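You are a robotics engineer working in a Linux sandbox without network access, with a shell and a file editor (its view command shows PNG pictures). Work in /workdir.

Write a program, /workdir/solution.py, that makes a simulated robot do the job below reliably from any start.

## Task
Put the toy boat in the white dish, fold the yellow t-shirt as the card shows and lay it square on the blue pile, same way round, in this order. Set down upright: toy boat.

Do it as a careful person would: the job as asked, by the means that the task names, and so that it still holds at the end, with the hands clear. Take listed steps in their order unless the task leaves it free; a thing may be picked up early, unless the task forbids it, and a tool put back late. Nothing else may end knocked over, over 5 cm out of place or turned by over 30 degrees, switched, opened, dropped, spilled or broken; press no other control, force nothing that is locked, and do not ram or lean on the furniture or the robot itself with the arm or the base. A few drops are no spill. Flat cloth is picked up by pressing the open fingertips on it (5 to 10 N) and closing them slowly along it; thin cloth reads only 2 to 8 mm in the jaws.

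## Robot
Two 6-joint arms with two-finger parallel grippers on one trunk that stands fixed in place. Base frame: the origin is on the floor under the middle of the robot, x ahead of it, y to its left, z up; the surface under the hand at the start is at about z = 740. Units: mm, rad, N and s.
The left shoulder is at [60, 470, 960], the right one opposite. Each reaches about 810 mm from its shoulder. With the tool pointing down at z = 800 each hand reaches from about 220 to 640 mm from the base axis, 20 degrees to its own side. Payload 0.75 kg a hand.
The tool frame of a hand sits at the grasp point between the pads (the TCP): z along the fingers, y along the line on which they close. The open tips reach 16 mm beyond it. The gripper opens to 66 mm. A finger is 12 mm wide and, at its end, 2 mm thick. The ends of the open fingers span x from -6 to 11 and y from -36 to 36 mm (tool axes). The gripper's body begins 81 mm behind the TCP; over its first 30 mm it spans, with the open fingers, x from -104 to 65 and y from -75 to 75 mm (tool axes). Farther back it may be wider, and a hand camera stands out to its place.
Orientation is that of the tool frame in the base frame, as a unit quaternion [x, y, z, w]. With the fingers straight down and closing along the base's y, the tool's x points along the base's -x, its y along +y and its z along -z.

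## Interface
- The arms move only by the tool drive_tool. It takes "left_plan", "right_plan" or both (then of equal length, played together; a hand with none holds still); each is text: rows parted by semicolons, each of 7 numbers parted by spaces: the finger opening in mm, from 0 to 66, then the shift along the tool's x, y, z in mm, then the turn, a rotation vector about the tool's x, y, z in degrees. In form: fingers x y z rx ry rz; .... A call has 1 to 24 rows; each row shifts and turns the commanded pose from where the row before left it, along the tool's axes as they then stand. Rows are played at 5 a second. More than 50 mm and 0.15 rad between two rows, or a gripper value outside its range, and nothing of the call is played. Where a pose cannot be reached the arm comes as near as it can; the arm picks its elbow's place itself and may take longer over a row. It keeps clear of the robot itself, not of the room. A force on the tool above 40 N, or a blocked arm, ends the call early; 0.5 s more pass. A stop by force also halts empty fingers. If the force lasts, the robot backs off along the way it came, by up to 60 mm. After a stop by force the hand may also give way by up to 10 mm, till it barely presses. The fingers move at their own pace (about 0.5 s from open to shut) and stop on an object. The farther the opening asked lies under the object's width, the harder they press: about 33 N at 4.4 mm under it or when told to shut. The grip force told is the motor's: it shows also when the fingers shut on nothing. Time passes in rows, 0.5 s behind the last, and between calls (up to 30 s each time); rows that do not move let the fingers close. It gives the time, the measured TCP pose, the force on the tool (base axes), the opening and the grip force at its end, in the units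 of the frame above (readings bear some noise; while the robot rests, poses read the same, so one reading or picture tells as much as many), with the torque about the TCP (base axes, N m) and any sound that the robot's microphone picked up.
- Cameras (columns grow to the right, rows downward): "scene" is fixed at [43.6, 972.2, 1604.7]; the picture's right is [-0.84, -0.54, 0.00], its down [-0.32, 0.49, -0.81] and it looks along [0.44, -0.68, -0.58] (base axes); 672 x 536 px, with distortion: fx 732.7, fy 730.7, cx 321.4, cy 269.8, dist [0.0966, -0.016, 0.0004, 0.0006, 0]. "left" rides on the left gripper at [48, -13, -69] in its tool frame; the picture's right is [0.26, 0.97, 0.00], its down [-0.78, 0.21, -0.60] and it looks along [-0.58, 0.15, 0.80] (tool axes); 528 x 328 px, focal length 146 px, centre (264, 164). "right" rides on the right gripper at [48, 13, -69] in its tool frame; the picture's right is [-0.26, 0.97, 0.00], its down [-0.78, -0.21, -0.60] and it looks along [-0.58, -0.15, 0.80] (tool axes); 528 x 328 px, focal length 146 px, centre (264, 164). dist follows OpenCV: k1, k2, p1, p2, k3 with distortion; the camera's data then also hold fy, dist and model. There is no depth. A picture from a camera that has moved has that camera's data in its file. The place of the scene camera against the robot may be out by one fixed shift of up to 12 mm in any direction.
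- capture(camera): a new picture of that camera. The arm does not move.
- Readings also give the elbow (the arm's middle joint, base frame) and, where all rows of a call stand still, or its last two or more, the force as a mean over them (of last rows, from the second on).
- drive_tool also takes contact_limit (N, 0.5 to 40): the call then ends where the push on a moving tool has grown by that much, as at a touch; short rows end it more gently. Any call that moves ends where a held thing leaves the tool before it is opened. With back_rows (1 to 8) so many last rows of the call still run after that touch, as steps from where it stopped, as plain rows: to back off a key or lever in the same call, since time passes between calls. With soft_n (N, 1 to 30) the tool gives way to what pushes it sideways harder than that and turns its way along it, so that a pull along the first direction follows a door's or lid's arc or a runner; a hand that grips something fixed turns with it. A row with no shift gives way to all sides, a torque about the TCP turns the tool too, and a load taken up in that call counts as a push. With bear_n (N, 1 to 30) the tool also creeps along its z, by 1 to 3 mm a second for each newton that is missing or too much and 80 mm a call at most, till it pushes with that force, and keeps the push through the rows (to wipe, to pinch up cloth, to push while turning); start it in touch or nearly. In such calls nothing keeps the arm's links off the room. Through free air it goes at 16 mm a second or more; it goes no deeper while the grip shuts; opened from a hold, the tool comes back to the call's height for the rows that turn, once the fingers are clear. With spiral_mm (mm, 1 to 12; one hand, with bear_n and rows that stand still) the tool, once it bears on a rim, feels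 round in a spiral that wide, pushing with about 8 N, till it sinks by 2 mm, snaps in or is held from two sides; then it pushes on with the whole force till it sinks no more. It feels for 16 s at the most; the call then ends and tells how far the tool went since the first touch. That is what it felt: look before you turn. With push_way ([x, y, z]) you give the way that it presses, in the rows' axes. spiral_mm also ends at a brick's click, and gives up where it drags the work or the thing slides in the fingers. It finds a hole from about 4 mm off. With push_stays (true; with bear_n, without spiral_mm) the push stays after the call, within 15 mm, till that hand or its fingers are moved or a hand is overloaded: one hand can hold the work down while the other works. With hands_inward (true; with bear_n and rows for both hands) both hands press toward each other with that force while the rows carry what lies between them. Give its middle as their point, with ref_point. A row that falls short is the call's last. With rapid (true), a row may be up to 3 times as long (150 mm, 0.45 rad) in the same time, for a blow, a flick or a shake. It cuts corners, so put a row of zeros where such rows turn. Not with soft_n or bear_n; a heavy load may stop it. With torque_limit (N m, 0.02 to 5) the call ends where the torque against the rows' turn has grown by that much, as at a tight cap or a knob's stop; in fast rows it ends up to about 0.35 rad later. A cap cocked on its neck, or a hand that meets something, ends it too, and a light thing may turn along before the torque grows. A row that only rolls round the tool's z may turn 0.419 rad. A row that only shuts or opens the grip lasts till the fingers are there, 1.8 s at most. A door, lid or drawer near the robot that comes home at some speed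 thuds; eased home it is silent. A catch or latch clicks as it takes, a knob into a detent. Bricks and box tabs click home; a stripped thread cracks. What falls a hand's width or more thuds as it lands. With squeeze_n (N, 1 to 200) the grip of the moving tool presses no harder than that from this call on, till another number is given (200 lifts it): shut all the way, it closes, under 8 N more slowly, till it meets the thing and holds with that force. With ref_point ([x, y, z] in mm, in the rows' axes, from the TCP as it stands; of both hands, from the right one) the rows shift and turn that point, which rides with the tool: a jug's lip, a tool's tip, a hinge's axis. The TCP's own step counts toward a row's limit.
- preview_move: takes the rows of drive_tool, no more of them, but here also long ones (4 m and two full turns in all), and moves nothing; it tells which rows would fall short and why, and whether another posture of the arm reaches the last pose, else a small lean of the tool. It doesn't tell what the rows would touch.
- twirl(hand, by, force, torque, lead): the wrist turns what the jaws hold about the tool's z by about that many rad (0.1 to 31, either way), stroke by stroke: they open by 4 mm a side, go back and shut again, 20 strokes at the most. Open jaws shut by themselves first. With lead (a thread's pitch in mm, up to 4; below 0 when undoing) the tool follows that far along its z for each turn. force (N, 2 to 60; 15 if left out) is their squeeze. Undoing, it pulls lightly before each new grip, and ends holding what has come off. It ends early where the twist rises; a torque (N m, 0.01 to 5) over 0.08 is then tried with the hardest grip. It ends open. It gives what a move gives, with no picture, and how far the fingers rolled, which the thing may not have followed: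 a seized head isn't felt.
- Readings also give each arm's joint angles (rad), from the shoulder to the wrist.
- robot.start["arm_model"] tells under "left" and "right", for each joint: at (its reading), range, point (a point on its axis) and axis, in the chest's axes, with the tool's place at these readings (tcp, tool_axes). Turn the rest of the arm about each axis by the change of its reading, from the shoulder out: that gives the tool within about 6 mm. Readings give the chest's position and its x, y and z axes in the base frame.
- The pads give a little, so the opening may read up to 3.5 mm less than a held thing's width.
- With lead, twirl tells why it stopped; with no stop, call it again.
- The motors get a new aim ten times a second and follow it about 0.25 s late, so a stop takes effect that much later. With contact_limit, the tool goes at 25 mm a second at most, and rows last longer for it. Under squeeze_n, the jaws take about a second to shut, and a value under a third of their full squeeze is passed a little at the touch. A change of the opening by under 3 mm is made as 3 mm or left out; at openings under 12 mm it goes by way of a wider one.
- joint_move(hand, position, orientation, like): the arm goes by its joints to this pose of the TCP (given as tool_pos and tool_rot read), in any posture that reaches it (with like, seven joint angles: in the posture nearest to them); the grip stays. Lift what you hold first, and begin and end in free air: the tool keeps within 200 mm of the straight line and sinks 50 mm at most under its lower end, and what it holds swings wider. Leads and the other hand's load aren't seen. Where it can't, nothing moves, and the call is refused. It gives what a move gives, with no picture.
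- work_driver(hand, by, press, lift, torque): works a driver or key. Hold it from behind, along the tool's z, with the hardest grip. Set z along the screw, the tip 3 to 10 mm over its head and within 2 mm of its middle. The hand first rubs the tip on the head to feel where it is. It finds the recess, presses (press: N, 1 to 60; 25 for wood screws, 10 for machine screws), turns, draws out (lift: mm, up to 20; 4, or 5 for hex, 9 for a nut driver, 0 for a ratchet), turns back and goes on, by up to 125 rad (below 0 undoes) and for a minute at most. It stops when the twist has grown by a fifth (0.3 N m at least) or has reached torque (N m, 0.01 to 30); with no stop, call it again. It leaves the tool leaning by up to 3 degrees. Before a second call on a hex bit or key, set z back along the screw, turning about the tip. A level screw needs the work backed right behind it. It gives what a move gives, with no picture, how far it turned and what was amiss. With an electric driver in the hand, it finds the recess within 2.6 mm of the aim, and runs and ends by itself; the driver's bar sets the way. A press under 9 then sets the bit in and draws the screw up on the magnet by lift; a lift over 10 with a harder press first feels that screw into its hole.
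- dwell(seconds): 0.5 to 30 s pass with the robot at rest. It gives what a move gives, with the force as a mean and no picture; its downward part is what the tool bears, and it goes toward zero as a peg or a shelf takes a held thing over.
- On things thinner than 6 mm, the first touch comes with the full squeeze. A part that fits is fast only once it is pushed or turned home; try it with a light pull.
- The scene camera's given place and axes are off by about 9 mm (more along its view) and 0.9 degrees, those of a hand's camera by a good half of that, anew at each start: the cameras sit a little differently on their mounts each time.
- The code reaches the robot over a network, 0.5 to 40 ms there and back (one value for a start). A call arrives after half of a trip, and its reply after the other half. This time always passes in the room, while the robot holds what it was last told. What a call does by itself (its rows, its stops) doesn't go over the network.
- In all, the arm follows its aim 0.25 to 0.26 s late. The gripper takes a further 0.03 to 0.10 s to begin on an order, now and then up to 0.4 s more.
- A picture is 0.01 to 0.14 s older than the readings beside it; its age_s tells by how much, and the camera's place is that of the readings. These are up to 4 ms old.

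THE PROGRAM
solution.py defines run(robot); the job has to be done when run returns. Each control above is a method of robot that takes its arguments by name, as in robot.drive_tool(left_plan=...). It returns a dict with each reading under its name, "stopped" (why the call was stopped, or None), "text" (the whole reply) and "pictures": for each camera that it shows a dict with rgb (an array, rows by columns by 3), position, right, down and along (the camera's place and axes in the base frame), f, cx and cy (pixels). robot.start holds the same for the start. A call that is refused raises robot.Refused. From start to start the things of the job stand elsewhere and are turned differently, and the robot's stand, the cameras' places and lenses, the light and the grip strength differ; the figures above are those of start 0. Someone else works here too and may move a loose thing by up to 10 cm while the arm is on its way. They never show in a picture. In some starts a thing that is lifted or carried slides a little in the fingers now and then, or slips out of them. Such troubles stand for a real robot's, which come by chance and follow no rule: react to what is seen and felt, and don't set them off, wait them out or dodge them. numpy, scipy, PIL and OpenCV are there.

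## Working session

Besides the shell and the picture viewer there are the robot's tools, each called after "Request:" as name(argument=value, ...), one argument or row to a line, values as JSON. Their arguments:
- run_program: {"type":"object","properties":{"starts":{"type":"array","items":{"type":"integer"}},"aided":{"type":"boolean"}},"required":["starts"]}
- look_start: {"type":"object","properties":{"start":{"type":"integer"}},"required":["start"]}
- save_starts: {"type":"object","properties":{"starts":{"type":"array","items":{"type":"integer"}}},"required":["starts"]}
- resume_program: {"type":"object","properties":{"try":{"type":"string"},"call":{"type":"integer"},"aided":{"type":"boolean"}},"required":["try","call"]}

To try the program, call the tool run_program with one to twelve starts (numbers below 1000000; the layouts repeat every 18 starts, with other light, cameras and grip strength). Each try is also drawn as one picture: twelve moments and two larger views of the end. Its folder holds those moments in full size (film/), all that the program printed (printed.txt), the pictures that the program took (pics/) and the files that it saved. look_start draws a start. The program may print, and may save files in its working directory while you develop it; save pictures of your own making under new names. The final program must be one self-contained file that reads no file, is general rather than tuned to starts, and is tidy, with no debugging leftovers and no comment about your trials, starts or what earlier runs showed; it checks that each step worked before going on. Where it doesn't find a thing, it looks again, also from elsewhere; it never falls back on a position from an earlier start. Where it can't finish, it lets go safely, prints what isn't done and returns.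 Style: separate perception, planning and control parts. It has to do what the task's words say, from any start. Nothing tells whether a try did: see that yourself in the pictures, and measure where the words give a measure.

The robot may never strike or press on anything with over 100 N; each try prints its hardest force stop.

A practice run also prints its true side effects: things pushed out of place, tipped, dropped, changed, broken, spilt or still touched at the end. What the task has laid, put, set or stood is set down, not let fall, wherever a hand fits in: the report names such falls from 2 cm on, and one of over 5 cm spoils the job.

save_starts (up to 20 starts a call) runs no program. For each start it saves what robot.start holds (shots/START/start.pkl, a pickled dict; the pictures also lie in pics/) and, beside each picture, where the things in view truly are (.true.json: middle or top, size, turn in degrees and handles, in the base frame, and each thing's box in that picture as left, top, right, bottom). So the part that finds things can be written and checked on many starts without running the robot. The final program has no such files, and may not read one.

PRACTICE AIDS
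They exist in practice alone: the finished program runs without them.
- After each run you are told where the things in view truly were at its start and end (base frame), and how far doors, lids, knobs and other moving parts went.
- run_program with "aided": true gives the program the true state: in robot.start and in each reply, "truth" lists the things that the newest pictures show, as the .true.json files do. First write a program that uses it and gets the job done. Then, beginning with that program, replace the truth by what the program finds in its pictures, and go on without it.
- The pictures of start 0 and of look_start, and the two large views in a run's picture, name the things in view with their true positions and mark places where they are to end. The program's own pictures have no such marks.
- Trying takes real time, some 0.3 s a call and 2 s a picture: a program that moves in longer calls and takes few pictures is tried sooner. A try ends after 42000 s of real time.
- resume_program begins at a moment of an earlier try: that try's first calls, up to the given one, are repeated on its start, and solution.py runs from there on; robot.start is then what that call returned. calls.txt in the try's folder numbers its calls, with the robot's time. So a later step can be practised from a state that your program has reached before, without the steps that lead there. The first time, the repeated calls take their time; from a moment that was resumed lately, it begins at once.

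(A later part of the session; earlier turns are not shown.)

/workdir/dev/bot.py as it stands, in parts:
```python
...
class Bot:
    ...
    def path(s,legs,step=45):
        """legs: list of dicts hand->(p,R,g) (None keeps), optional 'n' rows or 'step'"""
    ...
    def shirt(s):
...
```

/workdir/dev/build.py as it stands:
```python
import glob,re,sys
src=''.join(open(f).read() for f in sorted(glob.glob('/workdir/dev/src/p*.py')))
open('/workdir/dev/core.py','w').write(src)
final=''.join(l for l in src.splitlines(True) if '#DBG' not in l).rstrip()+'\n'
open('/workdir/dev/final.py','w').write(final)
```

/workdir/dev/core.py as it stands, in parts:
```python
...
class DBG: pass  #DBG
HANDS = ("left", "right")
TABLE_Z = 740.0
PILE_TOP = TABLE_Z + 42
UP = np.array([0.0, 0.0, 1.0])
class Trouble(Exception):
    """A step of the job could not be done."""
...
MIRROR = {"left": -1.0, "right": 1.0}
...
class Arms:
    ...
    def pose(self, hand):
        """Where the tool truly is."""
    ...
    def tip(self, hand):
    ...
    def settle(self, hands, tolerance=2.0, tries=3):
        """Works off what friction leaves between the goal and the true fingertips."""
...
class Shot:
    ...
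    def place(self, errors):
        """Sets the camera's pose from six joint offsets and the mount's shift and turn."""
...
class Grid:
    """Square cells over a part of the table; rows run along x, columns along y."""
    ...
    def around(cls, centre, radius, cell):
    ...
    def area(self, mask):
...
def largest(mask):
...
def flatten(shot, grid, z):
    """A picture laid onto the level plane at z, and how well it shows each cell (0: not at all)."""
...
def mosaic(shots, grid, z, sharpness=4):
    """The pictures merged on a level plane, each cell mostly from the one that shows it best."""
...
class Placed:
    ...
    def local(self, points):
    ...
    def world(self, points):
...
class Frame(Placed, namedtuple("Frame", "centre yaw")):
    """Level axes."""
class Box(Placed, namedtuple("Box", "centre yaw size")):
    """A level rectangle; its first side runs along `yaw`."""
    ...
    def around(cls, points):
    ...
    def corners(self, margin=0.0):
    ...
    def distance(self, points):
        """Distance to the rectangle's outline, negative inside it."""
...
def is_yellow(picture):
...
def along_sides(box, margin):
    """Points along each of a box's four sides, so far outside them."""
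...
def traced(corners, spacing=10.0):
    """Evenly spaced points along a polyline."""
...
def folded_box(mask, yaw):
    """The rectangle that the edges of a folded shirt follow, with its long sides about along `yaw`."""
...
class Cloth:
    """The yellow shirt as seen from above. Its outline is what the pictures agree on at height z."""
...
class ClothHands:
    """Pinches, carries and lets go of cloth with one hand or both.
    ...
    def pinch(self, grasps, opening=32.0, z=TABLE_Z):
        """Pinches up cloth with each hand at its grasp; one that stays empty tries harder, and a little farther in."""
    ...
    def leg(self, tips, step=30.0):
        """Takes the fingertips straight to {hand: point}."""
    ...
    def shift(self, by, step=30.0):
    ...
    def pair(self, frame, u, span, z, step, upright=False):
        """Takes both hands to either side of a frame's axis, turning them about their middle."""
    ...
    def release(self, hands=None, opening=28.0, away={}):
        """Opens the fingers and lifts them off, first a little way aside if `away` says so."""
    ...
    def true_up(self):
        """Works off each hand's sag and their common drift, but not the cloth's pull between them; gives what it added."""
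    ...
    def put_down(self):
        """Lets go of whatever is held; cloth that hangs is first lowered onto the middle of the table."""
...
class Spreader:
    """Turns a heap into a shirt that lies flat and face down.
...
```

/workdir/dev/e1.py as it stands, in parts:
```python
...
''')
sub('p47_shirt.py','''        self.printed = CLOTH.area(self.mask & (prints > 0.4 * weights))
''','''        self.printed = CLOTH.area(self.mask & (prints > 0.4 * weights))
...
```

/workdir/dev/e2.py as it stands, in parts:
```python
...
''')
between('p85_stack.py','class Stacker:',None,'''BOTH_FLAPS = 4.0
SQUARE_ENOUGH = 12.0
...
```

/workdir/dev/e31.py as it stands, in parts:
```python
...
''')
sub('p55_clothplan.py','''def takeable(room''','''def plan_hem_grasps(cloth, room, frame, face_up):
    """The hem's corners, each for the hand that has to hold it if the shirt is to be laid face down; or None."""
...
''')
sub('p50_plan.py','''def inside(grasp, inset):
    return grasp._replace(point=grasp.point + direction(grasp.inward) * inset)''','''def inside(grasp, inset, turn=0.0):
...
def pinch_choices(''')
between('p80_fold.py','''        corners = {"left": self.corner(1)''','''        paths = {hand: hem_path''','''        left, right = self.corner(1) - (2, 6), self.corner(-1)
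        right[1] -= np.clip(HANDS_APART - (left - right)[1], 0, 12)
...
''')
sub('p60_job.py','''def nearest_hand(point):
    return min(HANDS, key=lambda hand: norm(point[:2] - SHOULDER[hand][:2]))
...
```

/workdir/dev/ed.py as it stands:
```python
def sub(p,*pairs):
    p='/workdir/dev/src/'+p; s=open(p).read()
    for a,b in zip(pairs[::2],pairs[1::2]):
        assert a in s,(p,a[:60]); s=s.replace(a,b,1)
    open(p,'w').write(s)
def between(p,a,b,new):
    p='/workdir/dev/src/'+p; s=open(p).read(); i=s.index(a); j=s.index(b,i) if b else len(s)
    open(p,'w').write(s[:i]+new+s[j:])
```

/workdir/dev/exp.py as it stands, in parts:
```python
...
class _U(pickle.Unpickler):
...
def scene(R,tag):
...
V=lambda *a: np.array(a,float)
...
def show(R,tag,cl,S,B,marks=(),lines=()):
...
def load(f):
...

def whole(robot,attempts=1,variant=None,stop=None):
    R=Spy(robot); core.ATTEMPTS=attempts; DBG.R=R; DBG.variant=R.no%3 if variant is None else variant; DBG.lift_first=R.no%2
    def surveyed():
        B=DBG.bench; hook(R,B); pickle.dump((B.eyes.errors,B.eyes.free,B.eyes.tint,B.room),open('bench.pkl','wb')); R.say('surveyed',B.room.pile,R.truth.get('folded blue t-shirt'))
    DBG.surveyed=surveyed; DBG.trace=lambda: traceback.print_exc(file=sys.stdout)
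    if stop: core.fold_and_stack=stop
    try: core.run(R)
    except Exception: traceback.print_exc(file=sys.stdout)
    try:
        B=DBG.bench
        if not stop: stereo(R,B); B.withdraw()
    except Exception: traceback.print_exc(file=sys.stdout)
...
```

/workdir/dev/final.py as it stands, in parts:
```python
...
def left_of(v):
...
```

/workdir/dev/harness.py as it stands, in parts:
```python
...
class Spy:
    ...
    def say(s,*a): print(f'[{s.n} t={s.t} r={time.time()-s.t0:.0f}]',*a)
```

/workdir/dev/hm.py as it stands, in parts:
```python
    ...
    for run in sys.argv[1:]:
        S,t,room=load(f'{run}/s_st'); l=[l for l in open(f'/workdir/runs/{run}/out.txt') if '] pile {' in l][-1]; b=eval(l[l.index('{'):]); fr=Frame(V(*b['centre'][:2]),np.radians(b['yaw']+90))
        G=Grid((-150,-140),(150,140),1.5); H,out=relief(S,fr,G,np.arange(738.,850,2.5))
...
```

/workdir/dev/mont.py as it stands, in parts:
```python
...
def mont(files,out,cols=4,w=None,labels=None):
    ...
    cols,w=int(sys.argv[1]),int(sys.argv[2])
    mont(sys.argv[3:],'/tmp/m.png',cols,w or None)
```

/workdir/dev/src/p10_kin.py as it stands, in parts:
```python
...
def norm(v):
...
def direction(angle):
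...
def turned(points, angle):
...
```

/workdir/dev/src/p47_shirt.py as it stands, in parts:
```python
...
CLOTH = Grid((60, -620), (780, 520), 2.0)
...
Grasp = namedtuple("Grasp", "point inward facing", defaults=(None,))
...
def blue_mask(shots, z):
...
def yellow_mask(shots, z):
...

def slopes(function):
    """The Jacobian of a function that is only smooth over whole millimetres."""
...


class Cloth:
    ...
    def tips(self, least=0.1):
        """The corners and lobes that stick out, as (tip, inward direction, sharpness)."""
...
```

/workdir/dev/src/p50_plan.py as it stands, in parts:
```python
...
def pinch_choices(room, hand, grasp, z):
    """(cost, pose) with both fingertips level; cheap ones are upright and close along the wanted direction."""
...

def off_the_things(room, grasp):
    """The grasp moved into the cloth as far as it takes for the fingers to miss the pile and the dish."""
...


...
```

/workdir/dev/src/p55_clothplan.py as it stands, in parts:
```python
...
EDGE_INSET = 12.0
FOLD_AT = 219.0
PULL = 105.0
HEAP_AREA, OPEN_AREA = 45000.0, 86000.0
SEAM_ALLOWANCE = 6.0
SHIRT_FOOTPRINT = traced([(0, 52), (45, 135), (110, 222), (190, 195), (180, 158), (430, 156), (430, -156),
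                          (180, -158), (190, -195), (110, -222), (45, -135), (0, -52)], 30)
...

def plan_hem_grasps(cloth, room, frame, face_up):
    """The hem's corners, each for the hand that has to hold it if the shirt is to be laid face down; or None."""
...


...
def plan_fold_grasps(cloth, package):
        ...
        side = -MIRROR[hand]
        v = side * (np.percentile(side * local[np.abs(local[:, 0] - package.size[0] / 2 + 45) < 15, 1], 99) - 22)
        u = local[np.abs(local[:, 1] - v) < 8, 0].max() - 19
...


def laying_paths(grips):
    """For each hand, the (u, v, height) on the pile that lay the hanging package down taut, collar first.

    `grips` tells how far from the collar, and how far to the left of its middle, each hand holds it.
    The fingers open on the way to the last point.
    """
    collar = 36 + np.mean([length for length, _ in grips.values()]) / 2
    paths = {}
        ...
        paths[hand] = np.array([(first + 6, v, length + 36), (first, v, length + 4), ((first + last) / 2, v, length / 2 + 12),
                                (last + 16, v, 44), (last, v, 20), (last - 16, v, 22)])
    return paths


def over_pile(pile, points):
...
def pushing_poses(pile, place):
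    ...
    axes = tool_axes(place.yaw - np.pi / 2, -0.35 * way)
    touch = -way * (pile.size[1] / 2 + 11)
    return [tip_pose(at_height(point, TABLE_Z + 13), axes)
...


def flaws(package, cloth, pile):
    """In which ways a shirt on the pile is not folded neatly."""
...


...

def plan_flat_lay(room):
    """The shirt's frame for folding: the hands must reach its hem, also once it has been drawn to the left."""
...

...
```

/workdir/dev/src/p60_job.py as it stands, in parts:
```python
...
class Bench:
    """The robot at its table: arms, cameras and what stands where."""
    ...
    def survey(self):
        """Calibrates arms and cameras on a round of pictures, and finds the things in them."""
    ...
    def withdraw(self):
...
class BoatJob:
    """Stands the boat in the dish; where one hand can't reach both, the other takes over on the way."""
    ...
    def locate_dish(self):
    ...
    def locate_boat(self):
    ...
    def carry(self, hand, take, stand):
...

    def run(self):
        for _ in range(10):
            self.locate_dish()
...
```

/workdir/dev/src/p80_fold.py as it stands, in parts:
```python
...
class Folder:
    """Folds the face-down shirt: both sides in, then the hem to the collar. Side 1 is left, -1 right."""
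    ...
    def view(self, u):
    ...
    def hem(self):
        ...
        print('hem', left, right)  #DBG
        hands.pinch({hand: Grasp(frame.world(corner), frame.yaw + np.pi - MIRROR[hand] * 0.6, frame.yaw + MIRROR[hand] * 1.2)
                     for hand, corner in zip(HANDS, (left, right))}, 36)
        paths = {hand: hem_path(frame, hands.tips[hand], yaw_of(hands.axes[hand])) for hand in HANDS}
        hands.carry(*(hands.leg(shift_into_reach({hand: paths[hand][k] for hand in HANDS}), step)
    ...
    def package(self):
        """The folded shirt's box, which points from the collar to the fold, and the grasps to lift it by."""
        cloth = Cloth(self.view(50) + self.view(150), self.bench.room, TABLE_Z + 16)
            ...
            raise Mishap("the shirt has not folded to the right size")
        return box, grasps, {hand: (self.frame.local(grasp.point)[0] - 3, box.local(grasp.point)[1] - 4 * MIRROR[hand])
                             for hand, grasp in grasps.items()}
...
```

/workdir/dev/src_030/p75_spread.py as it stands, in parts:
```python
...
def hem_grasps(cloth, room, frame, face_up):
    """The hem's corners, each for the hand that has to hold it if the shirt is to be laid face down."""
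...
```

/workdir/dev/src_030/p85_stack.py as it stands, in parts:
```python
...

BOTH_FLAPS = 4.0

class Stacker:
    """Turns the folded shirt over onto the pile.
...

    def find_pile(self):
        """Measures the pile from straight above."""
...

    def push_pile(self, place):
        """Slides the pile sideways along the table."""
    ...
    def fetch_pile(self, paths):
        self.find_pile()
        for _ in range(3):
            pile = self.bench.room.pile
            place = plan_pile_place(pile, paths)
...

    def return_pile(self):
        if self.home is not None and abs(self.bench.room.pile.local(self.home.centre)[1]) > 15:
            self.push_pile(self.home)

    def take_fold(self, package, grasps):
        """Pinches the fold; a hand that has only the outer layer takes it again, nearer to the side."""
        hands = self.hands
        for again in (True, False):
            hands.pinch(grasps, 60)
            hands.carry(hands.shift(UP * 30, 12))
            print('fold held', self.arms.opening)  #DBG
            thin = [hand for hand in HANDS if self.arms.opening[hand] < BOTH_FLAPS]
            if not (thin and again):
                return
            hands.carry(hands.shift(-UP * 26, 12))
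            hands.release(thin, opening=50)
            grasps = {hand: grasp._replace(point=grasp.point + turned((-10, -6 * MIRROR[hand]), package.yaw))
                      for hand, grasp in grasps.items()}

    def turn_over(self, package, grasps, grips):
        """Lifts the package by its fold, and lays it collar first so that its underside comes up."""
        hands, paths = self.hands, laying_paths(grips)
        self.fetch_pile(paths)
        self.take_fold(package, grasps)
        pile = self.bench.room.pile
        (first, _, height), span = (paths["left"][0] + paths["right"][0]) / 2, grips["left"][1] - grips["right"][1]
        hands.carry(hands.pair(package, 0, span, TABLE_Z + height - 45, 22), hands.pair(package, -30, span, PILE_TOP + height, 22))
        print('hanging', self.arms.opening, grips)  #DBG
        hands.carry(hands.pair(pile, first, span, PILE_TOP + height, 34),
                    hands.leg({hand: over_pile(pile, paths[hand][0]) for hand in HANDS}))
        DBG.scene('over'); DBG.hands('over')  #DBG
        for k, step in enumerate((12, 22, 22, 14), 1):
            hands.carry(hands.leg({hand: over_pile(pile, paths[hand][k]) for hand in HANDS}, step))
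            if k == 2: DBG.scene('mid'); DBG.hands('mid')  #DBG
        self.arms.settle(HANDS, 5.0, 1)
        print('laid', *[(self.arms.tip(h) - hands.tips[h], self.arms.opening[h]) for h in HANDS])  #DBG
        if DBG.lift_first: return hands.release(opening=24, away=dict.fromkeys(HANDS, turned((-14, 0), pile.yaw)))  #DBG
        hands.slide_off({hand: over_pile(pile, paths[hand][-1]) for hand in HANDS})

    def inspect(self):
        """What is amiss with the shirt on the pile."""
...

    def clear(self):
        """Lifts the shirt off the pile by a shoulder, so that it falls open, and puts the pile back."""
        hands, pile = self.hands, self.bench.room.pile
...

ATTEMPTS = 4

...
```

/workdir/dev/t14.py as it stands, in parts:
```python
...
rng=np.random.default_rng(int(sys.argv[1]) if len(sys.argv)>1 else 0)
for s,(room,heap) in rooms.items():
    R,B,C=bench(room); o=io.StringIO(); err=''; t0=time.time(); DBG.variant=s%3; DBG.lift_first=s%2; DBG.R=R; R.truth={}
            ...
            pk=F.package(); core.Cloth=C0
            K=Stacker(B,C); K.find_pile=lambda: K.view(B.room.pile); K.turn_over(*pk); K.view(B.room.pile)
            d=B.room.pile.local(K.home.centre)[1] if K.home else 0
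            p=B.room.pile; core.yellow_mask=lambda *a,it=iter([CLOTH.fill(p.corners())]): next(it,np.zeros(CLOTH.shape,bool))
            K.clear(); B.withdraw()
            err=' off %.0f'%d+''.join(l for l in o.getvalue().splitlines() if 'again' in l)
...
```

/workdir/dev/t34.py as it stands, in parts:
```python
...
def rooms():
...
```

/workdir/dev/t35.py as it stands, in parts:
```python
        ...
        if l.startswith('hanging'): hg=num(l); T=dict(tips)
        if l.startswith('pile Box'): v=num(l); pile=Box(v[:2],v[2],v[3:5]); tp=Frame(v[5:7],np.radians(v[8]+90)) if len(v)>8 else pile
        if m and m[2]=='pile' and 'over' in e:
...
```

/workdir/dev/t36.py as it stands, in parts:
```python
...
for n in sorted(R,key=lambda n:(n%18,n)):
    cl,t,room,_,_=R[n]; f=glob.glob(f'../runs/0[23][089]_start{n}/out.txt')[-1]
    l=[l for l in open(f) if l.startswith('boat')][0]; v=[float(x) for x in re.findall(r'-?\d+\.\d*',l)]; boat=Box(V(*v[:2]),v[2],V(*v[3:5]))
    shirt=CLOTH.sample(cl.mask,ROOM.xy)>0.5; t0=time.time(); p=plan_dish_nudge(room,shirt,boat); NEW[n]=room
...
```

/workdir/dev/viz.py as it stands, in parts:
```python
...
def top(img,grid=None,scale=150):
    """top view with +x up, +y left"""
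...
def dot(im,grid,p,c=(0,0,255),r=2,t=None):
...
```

```bash
cd /workdir/dev; cat > t38.py <<'EOF'
from exp import *
from mont import mont
import glob
out=[]
for f in sorted(glob.glob('../runs/02[789]_*/s_??pile.pkl')+glob.glob('../runs/03*/s_??pile.pkl')):
    S,t,room=load(f[8:-4]); pile=room.pile; G=Grid((-150,-140),(150,140),1.5)
    class W: xy=pile.world(G.xy); shape=G.shape
    l=[l for l in open(os.path.dirname(f)+'/out.txt') if '] pile {' in l]
    out.append((f[8:-4],[flatten(s,W,PILE_TOP+16) for s in S],pile.local(t['neck']),t['top_z']))
pickle.dump(out,open('piles.pkl','wb'))
ims=[];ns=[]
for n,P,neck,z in out:
    im=top(P[-1][0],scale=170); dot(im,G,neck); ims.append(im); ns.append(n.replace('_start',' ').replace('/s_',' '))
mont(ims,'/tmp/m.png',8,210,ns)
EOF
python3 t38.py
```

```text
(no output)
```

View /tmp/m.png

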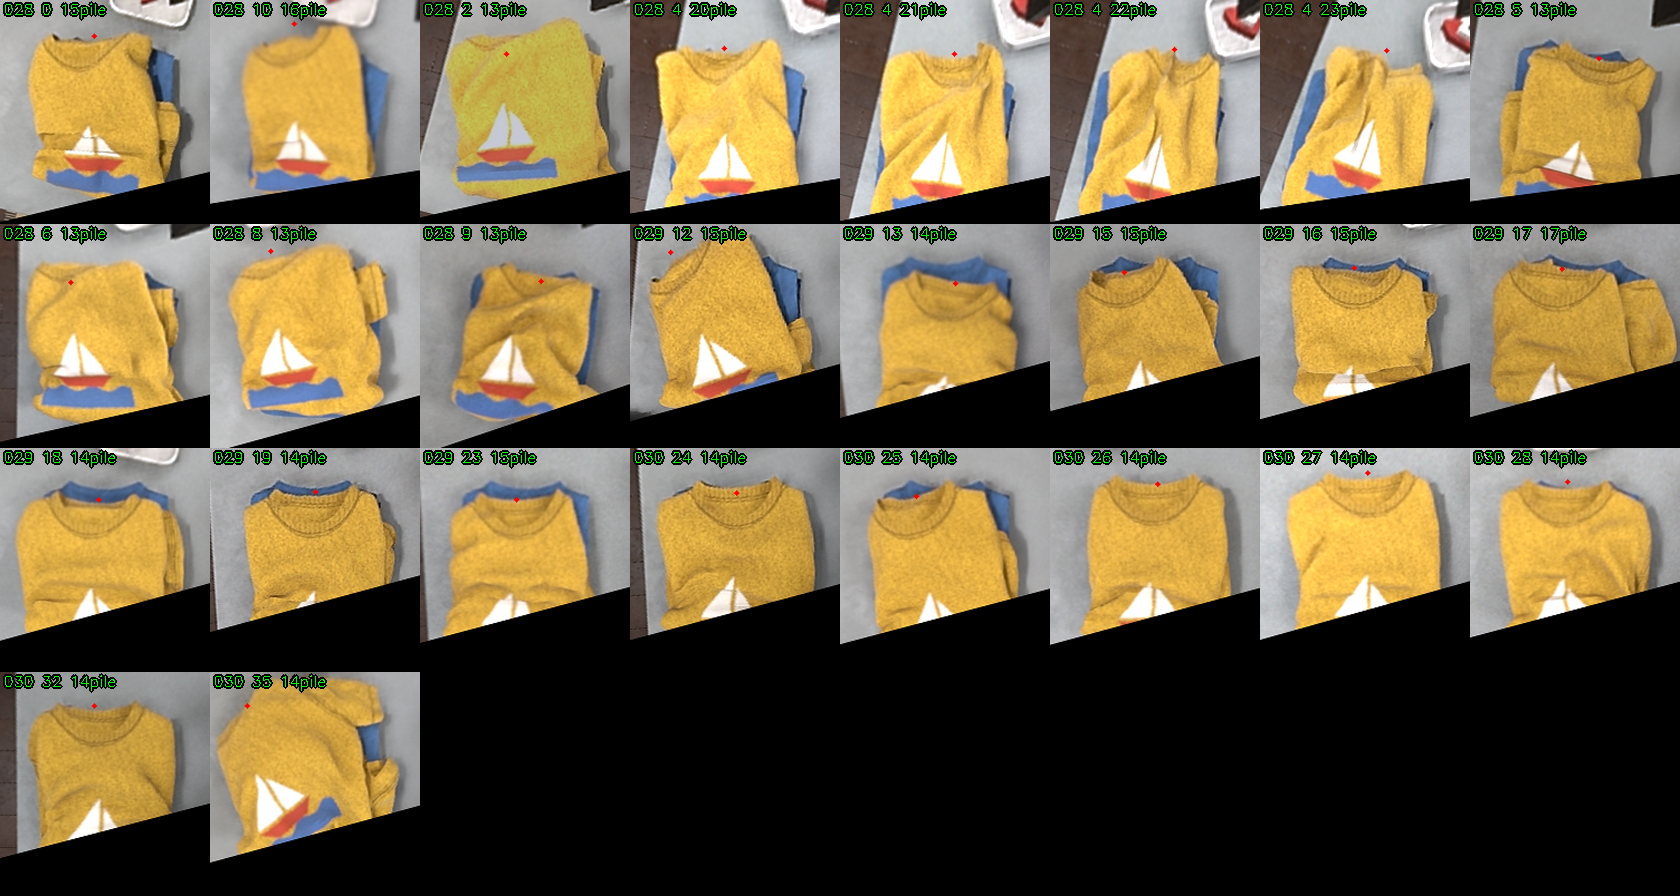

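```bash
cd /workdir/dev; cat > t39.py <<'EOF'
from exp import *
from mont import mont
import glob
def find_neckline(shots, pile, z):
    """The middle of the dark, arched seam under the collar's front, on a shirt that lies on the pile; or None."""
    grid = Grid.around(pile.world((60, 0)), 140, 1.5)
    picture, quality = mosaic(shots, grid, z)
    shade = np.log(np.maximum(picture[..., :2].mean(axis=2), 0.02))
    cloth = grid.depth(is_yellow(picture) & (quality > 0)) > 4
    groove = cv2.GaussianBlur(shade, None, 2.6) - cv2.GaussianBlur(shade, None, 1.0)
    groove = np.tanh(groove / (3 * np.median(np.abs(groove[cloth])))) * cloth
    stencil, best, best_match = Grid.around((0, 0), 90, grid.cell), None, 0
    angles = np.linspace(-1.35, 1.35, 60)
    for turn, depth, half_width in itertools.product(np.arange(-0.24, 0.25, 0.06), (34, 40, 46, 52, 58), (52, 56, 60, 64)):
        arch = turned(np.column_stack([depth * (1 - np.cos(angles)), half_width * np.sin(angles)]), pile.yaw + turn)
        line = np.exp(-(cKDTree(traced(arch, 1.0)).query(stencil.xy, distance_upper_bound=5)[0] / 1.5) ** 2)
        match = cv2.filter2D(groove, -1, line / line.sum(), borderType=cv2.BORDER_CONSTANT)
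        if match.max() > best_match:
            best, best_match = grid.xy.reshape(-1, 2)[match.argmax()] + arch, match.max()
    return best,best_match
ims=[];ns=[];G=Grid((-150,-140),(150,140),1.5)
for f in sorted(glob.glob('../runs/02[789]_*/s_??pile.pkl')+glob.glob('../runs/03*/s_??pile.pkl')):
    S,t,room=load(f[8:-4]); pile=room.pile; t0=time.time(); a,m=find_neckline(S[-1:],pile,PILE_TOP+16)
    class W: xy=pile.world(G.xy); shape=G.shape
    im=top(flatten(S[-1],W,PILE_TOP+16)[0],scale=170)
    for p in pile.local(a)[::6]: dot(im,G,p,(255,0,0),1)
    ims.append(im); ns.append('%s %.2f %d'%(f[8:-8].replace('_start',' ').split('/')[0],m,pile.local(a).mean(0)[1]))
print(time.time()-t0)
mont(ims,'/tmp/m.png',8,210,ns)
EOF
python3 t39.py
```

```text
0.7116942405700684
```

View /tmp/m.png

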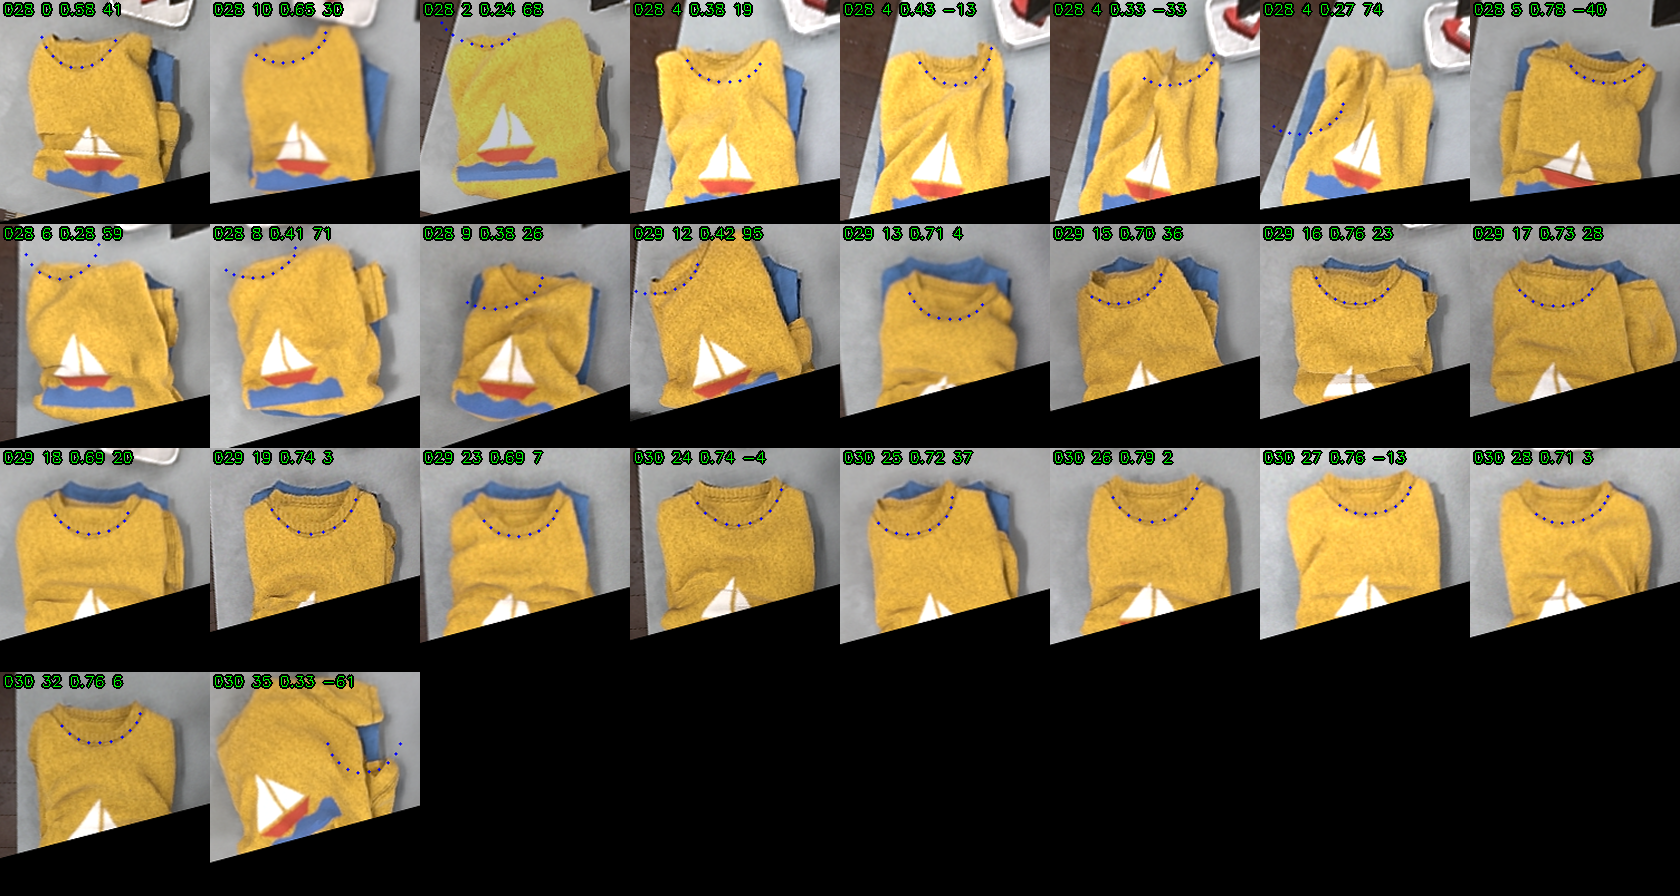

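```bash
cd /workdir/dev; cat > t40.py <<'EOF'
from exp import *
import glob
for f in sorted(sum((glob.glob(f'../runs/{a}*/s_??pile.pkl') for a in sys.argv[1:]),[])):
    S,t,room=load(f[8:-4]); pile=room.pile
    l=[l for l in open(os.path.dirname(f)+'/out.txt') if l.startswith('pile Box')][-1]; v=[float(x) for x in re.findall(r'-?\d+\.\d*',l.replace('float64',''))]+[float(l.split()[-1])]; tp=Frame(V(*v[5:7]),np.radians(v[-1]+90))
    cl=Cloth(S,room,PILE_TOP+16); b=folded_box(cl.mask,pile.yaw); L=pile.local(cl.points); c=pile.local(b.centre)
    print(f[8:19],'pile',pile.size,pile.local(tp.centre),'box',b.size,c,'%.1f'%np.degrees(b.yaw-pile.yaw),'ext',L.min(0),L.max(0),'out %.0f'%b.distance(cl.points).max(),'| true',t.get('size'),t.get('yaw'),tp.local(t['centre']),tp.local(np.array(t['corners'])).round().tolist())
print(t)
EOF
python3 t40.py 029 030
```

```text
029_start12 pile [220.3 179.9] [5.7 1.7] box [221.6 202.5] [13.5  6.7] 6.8 ext [ -93.6 -103. ] [134.8 111.9] out 8 | true None None [-6.1 10.6] [[147.0, -10.0], [82.0, 121.0], [-93.0, 91.0], [-85.0, -105.0]]
029_start13 pile [218.5 179.9] [ 1.1 -2.1] box [198.2 185.5] [-24.2  -4.4] 0.1 ext [-125.2 -102.7] [79.6 91.1] out 5 | true None None [-41.4  -7.1] [[63.0, 75.0], [-111.0, 82.0], [-102.0, -96.0], [70.0, -68.0]]
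029_start15 pile [216.4 178.3] [ 2.1 -0.4] box [204.1 191.7] [-5.8  5.9] 4.7 ext [-108.   -98.4] [103.1 102.5] out 6 | true None None [-19.4   5.9] [[85.0, 90.0], [-111.0, 85.0], [-96.0, -85.0], [97.0, -20.0]]
029_start16 pile [217.4 177.9] [ 5.5 -0.4] box [184.6 188.2] [-1.8  2.1] 0.3 ext [-94.9 -93. ] [91.4 97.4] out 1 | true None None [-12.8   3.9] [[54.0, -97.0], [86.0, 97.0], [-92.0, 83.0], [-81.0, -89.0]]
029_start17 pile [216.6 178.1] [ 1.3 -0.6] box [194.4 237.8] [-4.  -9.2] -1.0 ext [-103.5 -133.1] [ 97.1 111.7] out 5 | true None None [-16.7   3.8] [[99.0, 72.0], [-82.0, 104.0], [-86.0, -122.0], [61.0, -122.0]]
029_start18 pile [217.1 177.9] [ 5.8 -3.5] box [196.7 215.5] [-13.9   4.7] 3.3 ext [-111.8 -104.5] [ 83.7 117.4] out 3 | true None None [-23.1   7.1] [[58.0, -92.0], [72.0, 104.0], [-97.0, 97.0], [-100.0, -105.0]]
029_start19 pile [219.  180.5] [ 7.9 -1.2] box [198.1 192.3] [-9.9 -7.2] 0.3 ext [-109.7 -106.2] [91.4 92.2] out 3 | true None None [-25.4  -8.8] [[85.0, -80.0], [64.0, 96.0], [-106.0, 79.0], [-96.0, -93.0]]
029_start23 pile [216.  176.9] [2.6 3.2] box [218.4 200.4] [-26.8   5.9] 6.7 ext [-133.4 -110.2] [ 84.8 105.2] out 6 | true None None [-41.5   5.1] [[83.0, -61.0], [54.0, 101.0], [-105.0, 99.0], [-109.0, -113.0]]
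030_start24 pile [220.8 179.2] [-5.5  1.7] box [209.6 203.5] [-2.1 -1.8] 2.6 ext [-108.9 -105.4] [107.7 103. ] out 4 | true None None [-23.6  -6.7] [[91.0, -92.0], [71.0, 104.0], [-96.0, 82.0], [-95.0, -97.0]]
030_start25 pile [217.6 178. ] [ 3.8 -3.6] box [216.9 191.3] [-16.4   1. ] 4.8 ext [-122.7  -99.9] [ 99.  101.3] out 6 | true None None [-29.7   0.3] [[79.0, 96.0], [-119.0, 79.0], [-118.0, -91.0], [91.0, -51.0]]
030_start26 pile [217.4 178.4] [ 1.2 -3.7] box [215.4 190.4] [-0.8 -3.5] -1.4 ext [-112.9 -100.2] [107.3  96. ] out 3 | true None None [-23.4  -5.6] [[93.0, 82.0], [-103.0, 89.0], [-108.0, -78.0], [92.0, -87.0]]
030_start27 pile [217.1 178.5] [9.5 0.6] box [210.9 195.5] [6.7 0.3] 4.1 ext [-98.  -99.8] [114.5 102.2] out 3 | true None None [-10.9  -2.6] [[106.0, -82.0], [79.0, 104.0], [-99.0, 80.0], [-89.0, -94.0]]
030_start28 pile [215.9 178. ] [10.4 -1.3] box [203.5 194.3] [-1.7 -0.9] 0.9 ext [-104.   -99.4] [100.9  98.4] out 2 | true None None [-20.2  -2.9] [[78.0, -86.0], [82.0, 104.0], [-98.0, 81.0], [-93.0, -88.0]]
030_start32 pile [216.6 178.2] [6.7 3.8] box [204.1 188.7] [-0.1  2.5] 2.5 ext [-103.   -91.4] [104.5 101.6] out 4 | true None None [-14.    0.8] [[84.0, -89.0], [87.0, 91.0], [-94.0, 88.0], [-97.0, -90.0]]
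030_start35 pile [216.6 177.8] [2.5 0. ] box [222.  224.1] [18.7  9.2] 10.4 ext [ -97.1 -108.5] [134.8 127.8] out 6 | true None None [14.2 20.6] [[143.0, -90.0], [149.0, 85.0], [-100.0, 96.0], [-78.0, -88.0]]
{'name': 'yellow t-shirt', 'centre': [372.0, 247.0, 789.0], 'corners': [[512.0, 150.0, 746.0], [499.0, 325.0, 744.0], [251.0, 310.0, 807.0], [292.0, 129.0, 796.0]], 'top_z': 825.0, 'own_corners': [[426.0, 274.0, 799.0], [394.0, 117.0, 767.0], [494.0, 157.0, 741.0], [412.0, 232.0, 798.0]], 'lies_open': 0.35, 'neck': [452.0, 326.0, 753.0]}
```

```bash
cd /workdir/dev; cat > e33.py <<'EOF'
from ed import *
sub('p47_shirt.py','''def slopes(function):''','''def find_neckline(shots, pile, z):
    """The middle of the dark, arched seam round the collar's front, on a shirt that lies on the pile; or None."""
    grid = Grid.around(pile.world((60, 0)), 140, 1.5)
    picture, quality = mosaic(shots, grid, z)
    shade, cloth = shade_of(picture), grid.depth(is_yellow(picture) & (quality > 0)) > 4
    if not cloth.any():
        return None
    groove = cv2.GaussianBlur(shade, None, 2.6) - cv2.GaussianBlur(shade, None, 1.0)
    groove = np.tanh(groove / (3 * np.median(np.abs(groove[cloth])) + 1e-6)) * cloth
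    stencil, angles = Grid.around((0, 0), 90, grid.cell), np.linspace(-1.35, 1.35, 60)
    best, best_match = None, 0.5
    for turn, depth, half_width in itertools.product(np.arange(-0.24, 0.25, 0.06), range(34, 59, 6), range(52, 65, 4)):
        arch = turned(np.column_stack([depth * (1 - np.cos(angles)), half_width * np.sin(angles)]), pile.yaw + turn)
        line = np.exp(-(cKDTree(traced(arch, 1.0)).query(stencil.xy, distance_upper_bound=5)[0] / 1.5) ** 2)
        match = cv2.filter2D(groove, -1, line / line.sum(), borderType=cv2.BORDER_CONSTANT)
        if match.max() > best_match:
            best, best_match = grid.xy.reshape(-1, 2)[match.argmax()] + arch.mean(axis=0), match.max()
    return best


def shade_of(picture):
    return np.log(np.maximum(picture[..., :2].mean(axis=2), 0.02))


def slopes(function):''',
'''np.log(np.maximum(picture[..., :2].mean(axis=2), 0.02))
        self.emblem''','''shade_of(picture)
        self.emblem''')
between('p55_clothplan.py','def flaws(','def plan_flat_lay','''def worst_flaw(cloth, neckline, pile):
    """What is least neat about a shirt on the pile: (its share of what the task allows, what it is)."""
    package = folded_box(cloth.mask, pile.yaw)
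    target = Box(pile.world((3, 0)), pile.yaw, pile.size + ROUNDED_EDGE)
    edges = target.distance(along_sides(package, 0).mean(axis=0))
    sides = cloth.depth(target.world([(u, side * target.size[1] / 2) for u in range(-70, 61, 10) for side in (1, -1)]))
    front_up = neckline is not None and len(cloth.emblem) > 20 and package.local(cloth.emblem)[:, 0].mean() < 0
    flaws = [(np.abs(package.size - target.size).max() / NEAT_EDGE, "it is not the size of the others"),
             (np.abs(np.append(edges, sides)).max() / NEAT_EDGE, "its edges are not on the pile's"),
             (abs(package.yaw - pile.yaw) / NEAT_TURN, "it doesn't lie square on the pile"),
             (package.distance(cloth.points).max() / NEAT_OVERHANG, "something sticks out"),
             (abs(package.local(neckline)[1]) / NEAT_EDGE if front_up else np.inf, "its collar doesn't show in the middle")]
    print('  size', package.size - target.size, 'edges', edges, 'sides', sides.min(), sides.max(), 'neck', neckline is not None and package.local(neckline), np.array([f[0] * 100 for f in flaws]))  #DBG
    return max(flaws)


''')
sub('p55_clothplan.py','SEAM_ALLOWANCE = 6.0\n','''ROUNDED_EDGE = np.array([5.0, 12.0])
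NEAT_EDGE, NEAT_OVERHANG, NEAT_TURN = 25.0, 15.0, 0.16
''','FOLD_AT = 219.0','FOLD_AT = 229.0','collar = 36 +','collar = 39 +',', 99) - 22)',', 99) - 25)',
'''def laying_paths(grips):
    """For each hand, the (u, v, height) on the pile that lay the hanging package down taut, collar first.

    `grips` tells how far from the collar, and how far to the left of its middle, each hand holds it.
    The fingers open on the way to the last point.
    """
''','''def laying_paths(frame, package, grasps):
    """For each hand, the (u, v, height) on the pile that lay the hanging package down taut, collar first."""
    grips = {hand: (frame.local(grasp.point)[0] - 3, package.local(grasp.point)[1] - 4 * MIRROR[hand])
             for hand, grasp in grasps.items()}
''',', (last, v, 20), (last - 16, v, 22)])',', (last, v, 20)])')
sub('p50_plan.py','''def off_the_things(''','''def eased(room, hand, grasp, way):
    """The grasp, moved a little in a direction if that gives the hand a much better pose."""
    best, best_cost = grasp, np.inf
    for by in range(0, 49, 12):
        trial = grasp._replace(point=grasp.point + direction(way) * by)
        if 0.015 * by < best_cost:
            cost = 0.015 * by + min((cost for cost, _ in pinch_choices(room, hand, trial, TABLE_Z)[2:]), default=np.inf)
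            best, best_cost = (trial, cost) if cost < best_cost else (best, best_cost)
    return best


def off_the_things(''')
between('p80_fold.py','''        hands.pinch({hand: Grasp(frame.world(corner)''','''        paths = {hand: hem_path''','''        grasps = {hand: Grasp(frame.world(corner), frame.yaw + np.pi - MIRROR[hand] * 0.6, frame.yaw + MIRROR[hand] * 1.2)
                  for hand, corner in zip(HANDS, (left, right))}
        hands.pinch({hand: eased(self.bench.room, hand, grasp, frame.yaw + np.pi) for hand, grasp in grasps.items()}, 36)
''')
between('p80_fold.py','''        return box, grasps, {hand''','''    def run(self)''','''        return self.frame, box, grasps

''')
sub('p80_fold.py',"The folded shirt's box, which points from the collar to the fold, and the grasps to lift it by.","The shirt's frame, its folded box, which points from the collar to the fold, and the grasps to lift it by.")
sub('p85_stack.py','BOTH_FLAPS = 4.0','BOTH_FLAPS = 5.0')
between('p85_stack.py','    def find_pile','    def push_pile','''    def find_pile(self, covered=False):
        """Measures the pile from straight above, with the yellow shirt if that covers it."""
        pile = self.bench.room.pile
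        for _ in range(3):
            shots = self.view(pile)
            mask = blue_mask(shots, PILE_TOP - 6)
            if covered:
                mask |= yellow_mask(shots, PILE_TOP + 16) & (pile.distance(CLOTH.xy) < 60)
            if CLOTH.area(largest(mask)) < 15000:
                raise Trouble("the pile can't be seen")
            seen, pile = pile, folded_box(largest(mask), pile.yaw)
            print('pile', pile, DBG.R.truth.get('folded blue t-shirt', {}).get('centre'), DBG.R.truth.get('folded blue t-shirt', {}).get('yaw'))  #DBG
            if norm(seen.centre - pile.centre) < 20:
                break
        self.bench.room = self.bench.room._replace(pile=pile)

''')
between('p85_stack.py','    def return_pile','    def clear(','''    def return_pile(self):
        for slack in (15, 30):
            if self.home is not None and abs(self.bench.room.pile.local(self.home.centre)[1]) > slack:
                self.push_pile(self.home)
                self.find_pile(covered=True)

    def take_fold(self, package, grasps):
        """Pinches the fold; a hand that has only the outer layer takes it again, farther in. Gives where they hold it."""
        hands = self.hands
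        for again in (True, True, False):
            hands.pinch(grasps, 60)
            hands.carry(hands.shift(UP * 30, 12))
            print('fold held', self.arms.opening)  #DBG
            thin = [hand for hand in HANDS if self.arms.opening[hand] < BOTH_FLAPS]
            if not (thin and again):
                return grasps
            hands.carry(hands.shift(-UP * 26, 12))
            hands.release(thin, opening=50)
            grasps = {hand: grasp._replace(point=grasp.point + turned((-5, 10 * MIRROR[hand]), package.yaw) * (hand in thin))
                      for hand, grasp in grasps.items()}

    def turn_over(self, frame, package, grasps):
        """Lifts the package by its fold, and lays it collar first so that its underside comes up."""
        hands = self.hands
        self.fetch_pile(laying_paths(frame, package, grasps))
        pile, paths = self.bench.room.pile, laying_paths(frame, package, self.take_fold(package, grasps))
        (first, _, height), span = (paths["left"][0] + paths["right"][0]) / 2, (paths["left"] - paths["right"])[0, 1]
        hands.carry(hands.pair(package, 0, span, TABLE_Z + height - 45, 22), hands.pair(package, -30, span, PILE_TOP + height, 22))
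        print('hanging', self.arms.opening)  #DBG
        hands.carry(hands.pair(pile, first, span, PILE_TOP + height + 25, 34),
                    hands.leg({hand: over_pile(pile, paths[hand][0]) for hand in HANDS}, 12))
        trim = hands.true_up()
        DBG.scene('over')  #DBG
        for k, (step, share) in enumerate(((12, 1.0), (22, 0.7), (22, 0.3), (14, 0.0)), 1):
            hands.carry(hands.leg({hand: over_pile(pile, paths[hand][k]) + share * trim[hand] for hand in HANDS}, step))
            print('  lay', *[self.arms.tip(h) - over_pile(pile, paths[h][k]) for h in HANDS])  #DBG
        self.arms.settle(HANDS, 5.0, 1)
        print('laid', *[(self.arms.tip(h) - hands.tips[h], self.arms.opening[h]) for h in HANDS])  #DBG
        hands.release(opening=24, away=dict.fromkeys(HANDS, turned((-14, 0), pile.yaw)))

    def inspect(self):
        pile = self.bench.room.pile
        shots = self.view(pile)
        cloth = Cloth(shots, self.bench.room, PILE_TOP + 16)
        DBG.show('pile', cloth, [], [traced(np.vstack([b.corners(), b.corners()[:1]])) for b in (pile,)])  #DBG
        return worst_flaw(cloth, find_neckline(shots[-1:], pile, PILE_TOP + 16), pile)

''')
sub('p85_stack.py',', so that it falls open, and puts the pile back.',', so that it falls open.','''        self.find_pile()
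        self.return_pile()
''','''        self.find_pile()
''')
between('p85_stack.py','ATTEMPTS = 4',None,'''PATIENCE_S = 1700.0


def fold_and_stack(bench, boat_job):
    """Spreads, folds and stacks the shirt. Starts over until it is neat, at first with a margin for what isn't seen."""
    hands = ClothHands(bench)
    stacker = Stacker(bench, hands)
    try:
        while True:
            try:
                frame = Spreader(bench, hands).run()
                boat_job.run()
                stacker.turn_over(*Folder(bench, hands, frame).run())
                share, flaw = stacker.inspect()
            except Mishap as mishap:
                share, flaw = np.inf, str(mishap)
                hands.put_down()
            share = DBG.judge(share, flaw)  #DBG
            if share <= np.interp(bench.arms.time / PATIENCE_S, [0.4, 1.0], [0.72, 1.0]):
                return
            if bench.arms.time > PATIENCE_S:
                raise Trouble(flaw)
            print("Folding the shirt again:", flaw)
            stacker.clear()
    finally:
        hands.put_down()
        stacker.return_pile()


def run(robot):
    bench = Bench(robot)
    DBG.bench = bench  #DBG
    undone = "the toy boat is not in the dish and the t-shirt is not folded"
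    try:
        boat_job = BoatJob(bench, bench.survey())
        DBG.surveyed()  #DBG
        boat_job.run()
        undone = "the t-shirt does not lie neatly on the pile"
        fold_and_stack(bench, boat_job)
        undone = "the toy boat has not stayed in the dish"
        boat_job.check()
        print("Done.")
    except (Trouble, robot.Refused) as trouble:
        print(f"Not done: {undone} ({trouble}).")
        DBG.trace()  #DBG
    bench.withdraw()
''')
sub('p60_job.py','''    def run(self):
        for _ in range(10):''','''    def check(self):
        self.locate_dish()
        if self.bench.room.dish.distance(self.locate_boat().centre) > 0:
            raise Trouble("it is seen beside it")

    def run(self):
        for _ in range(10):''')
sub('p55_clothplan.py','''    touch = -way * (pile.size[1] / 2 + 11)''','''    touch = -way * (place.size[1] / 2 + 11)''')
EOF
python3 e33.py; python3 build.py
python3 - <<'EOF'
import re
s=open('/workdir/dev/exp.py').read()
s=s.replace("def whole(robot,attempts=1,variant=None,stop=None):\n    R=Spy(robot); core.ATTEMPTS=attempts;","""def whole(robot,attempts=1,variant=None,stop=None,force=(),real=1e9):
    R=Spy(robot); R.limit=real; n=[0]
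    def judge(share,flaw):
        n[0]+=1; R.say('JUDGE',n[0],round(share,2),flaw)
        if n[0]>=attempts: core.PATIENCE_S=1.
        return 9. if n[0]==1 and R.no in force else share
    DBG.judge=judge;""")
open('/workdir/dev/exp.py','w').write(s)
s=open('/workdir/dev/t14.py').read()
s=s.replace('hem_grasps(','plan_hem_grasps(').replace('K.find_pile=lambda:','K.find_pile=lambda covered=0:').replace("K.clear(); B.withdraw()","K.clear(); K.return_pile(); B.withdraw()")
s=s.replace("for s,(room,heap) in rooms.items():","for s,room in {n%18:r for n,r in sorted(pickle.load(open('rooms2.pkl','rb')).items())}.items():")
open('/workdir/dev/t14.py','w').write(s)
EOF
python3 t14.py; cat > t41.py <<'EOF'
from exp import *
import glob
for f in sorted(sum((glob.glob(f'../runs/{a}*/s_??pile.pkl') for a in sys.argv[1:]),[])):
    S,t,room=load(f[8:-4]); print(f[8:19],end=''); worst_flaw(Cloth(S,room,PILE_TOP+16),find_neckline(S[-1:],room.pile,PILE_TOP+16),room.pile)
EOF
python3 t41.py 029 030
```

```text
0 [ 228. -226.] 30 t 215 held 72 near 14 4.6  off 102
1 [ 226.8 -221.5] 30 t 215 held 74 near 16 4.5  off 34
2 [ 226.2 -238.7] 29 t 194 held 74 near 14 4.0  off 0
3 [ 230.2 -274.3] 34 t 195 held 73 near 15 3.7  off 0
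4 [ 187.6 -237.4] 26 t 193 held 73 near 15 4.5  off 0
5 [ 227.2 -222.5] 30 t 214 held 73 near 15 4.5  off 58
6 [ 233.6 -248. ] 32 t 194 held 72 near 16 4.0  off 0
7 [ 219.5 -211.3] 31 t 215 held 73 near 14 5.0  off 102
8 [ 225.1 -216.8] 31 t 219 held 73 near 14 4.9  off 158
9 [ 231.7 -232.9] 31 t 216 held 73 near 18 4.6  off 74
10 [ 225.2 -218.7] 29 t 214 held 72 near 15 4.5  off 78
11 [ 223.6 -221. ] 32 t 214 held 72 near 15 4.8  off 66
12 [ 219.6 -223.6] 32 t 193 held 72 near 20 4.6  off 0
13 [ 226.8 -223.8] 28 t 213 held 73 near 14 4.6  off 26
15 [ 229.  -231.4] 33 t 215 held 73 near 15 4.7  off 66
16 [ 209.6 -208.3] 28 t 217 held 74 near 13 5.0  off 62
17 [ 230.3 -225.7] 31 t 217 held 73 near 18 4.8  off 102
14 [ 229.  -231.9] 31 t 193 held 72 near 17 4.4  off 0
029_start12  size [-3.6 10.6] edges [ 11.3   8.   -2.1 -13.1] sides -44.393803 15.118207 neck False [ 42.5 177.6  74.1  55.7   inf]
029_start13  size [-25.3  -6.4] edges [ -7.5 -39.9   1.2  14.5] sides -22.117514 0.52508926 neck [59.1  8.5] [101.3 159.4   1.4  36.   33.9]
029_start15  size [-17.4   1.4] edges [  6.3 -17.8  -5.5  -0.2] sides -24.502813 7.350102 neck [63.  25.7] [ 69.5  98.   51.7  37.  102.7]
029_start16  size [-37.7  -1.6] edges [  1.3 -23.7  -3.  -14. ] sides -14.120896 2.879069 neck [57.9 20.9] [151.   94.9   3.6   9.5  83.7]
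029_start17  size [-27.2  47.7] edges [ 14.6 -20.6  33.   -6.6] sides 8.324708 37.7975 neck [53.  38.4] [190.6 151.2  11.   34.1 153.6]
029_start18  size [-25.4  25.5] edges [ 17.3 -29.8   7.9   4. ] sides -7.462035 21.840977 neck [61.  12.6] [102.1 119.1  36.2  17.1  50.5]
029_start19  size [-25.9  -0.3] edges [ -7.3 -25.8   7.1  -0. ] sides -15.757781 9.126262 neck [61.7 10.8] [103.5 103.4   3.4  20.3  43.2]
029_start23  size [-2.7 11.5] edges [ 10.9 -31.9  -0.8  27.7] sides -28.774105 4.0555887 neck [69.9 -6.7] [ 46.1 127.5  72.7  43.2  26.6]
030_start24  size [-16.1  12.2] edges [  4.2 -13.2   7.8  -3.1] sides -5.5687137 10.444722 neck [64.7 -5.9] [64.5 53.  28.4 26.9 23.6]
030_start25  size [-5.7  1.4] edges [  1.4 -22.6  -0.7  16.2] sides -32.904293 5.996985 neck [68.  30.9] [ 22.8 131.6  52.   41.5 123.6]
030_start26  size [-7. -0.] edges [-3.5 -7.3  3.4  0.3] sides -11.048002 5.3106065 neck [68.7  7.7] [27.8 44.2 15.2 20.1 30.8]
030_start27  size [-11.2   4.9] edges [ 2.5 -2.2  1.9 -9.5] sides -9.4785595 7.786053 neck [ 64.7 -18.6] [44.7 38.1 44.4 20.3 74.4]
030_start28  size [-17.3   4.4] edges [  1.3 -13.4   3.1  -4. ] sides -10.312379 4.6983314 neck [62.   3.4] [69.3 53.5 10.1 12.3 13.7]
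030_start32  size [-17.4  -1.6] edges [  1.6 -12.   -3.4  -5.7] sides -8.601882 5.6577277 neck [68.3  0.7] [69.7 47.8 27.7 26.4  2.7]
030_start35  size [ 0.4 34.3] edges [ 24.5  14.1   6.1 -17.3] sides -27.151907 31.46081 neck False [137.2 125.8 113.5  42.5   inf]
```

```bash
cd /workdir/dev; python3 - <<'EOF'
from ed import *
sub('p55_clothplan.py','''    flaws = [(np.abs(package.size''','''    off_middle = abs((neckline - package.centre) @ left_of(direction(pile.yaw))) if front_up else np.inf
    flaws = [(np.abs(package.size''','''(abs(package.local(neckline)[1]) / NEAT_EDGE if front_up else np.inf, "its''','''(off_middle / NEAT_EDGE, "its''')
EOF
python3 build.py; python3 t41.py 030; python3 -m pyflakes final.py 2>&1 | head; cp -r src src_031
cat > /workdir/solution.py <<'EOF'
import sys; sys.path.insert(0,'/workdir/dev')
from exp import *
def run(robot):
    core.ROUNDS=10
    whole(robot,2,force=(36,37,38,41),real=9000)
EOF
```

```text
030_start24  size [-16.1  12.2] edges [  4.2 -13.2   7.8  -3.1] sides -5.5687137 10.444722 neck [64.7 -5.9] [64.5 53.  28.4 26.9 11.9]
030_start25  size [-5.7  1.4] edges [  1.4 -22.6  -0.7  16.2] sides -32.904293 5.996985 neck [68.  30.9] [ 22.8 131.6  52.   41.5 145.8]
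030_start26  size [-7. -0.] edges [-3.5 -7.3  3.4  0.3] sides -11.048002 5.3106065 neck [68.7  7.7] [27.8 44.2 15.2 20.1 24.1]
030_start27  size [-11.2   4.9] edges [ 2.5 -2.2  1.9 -9.5] sides -9.4785595 7.786053 neck [ 64.7 -18.6] [44.7 38.1 44.4 20.3 55.8]
030_start28  size [-17.3   4.4] edges [  1.3 -13.4   3.1  -4. ] sides -10.312379 4.6983314 neck [62.   3.4] [69.3 53.5 10.1 12.3 17.7]
030_start32  size [-17.4  -1.6] edges [  1.6 -12.   -3.4  -5.7] sides -8.601882 5.6577277 neck [68.3  0.7] [69.7 47.8 27.7 26.4 14.8]
030_start35  size [ 0.4 34.3] edges [ 24.5  14.1   6.1 -17.3] sides -27.151907 31.46081 neck False [137.2 125.8 113.5  42.5   inf]
python3.13: No module named pyflakes
```

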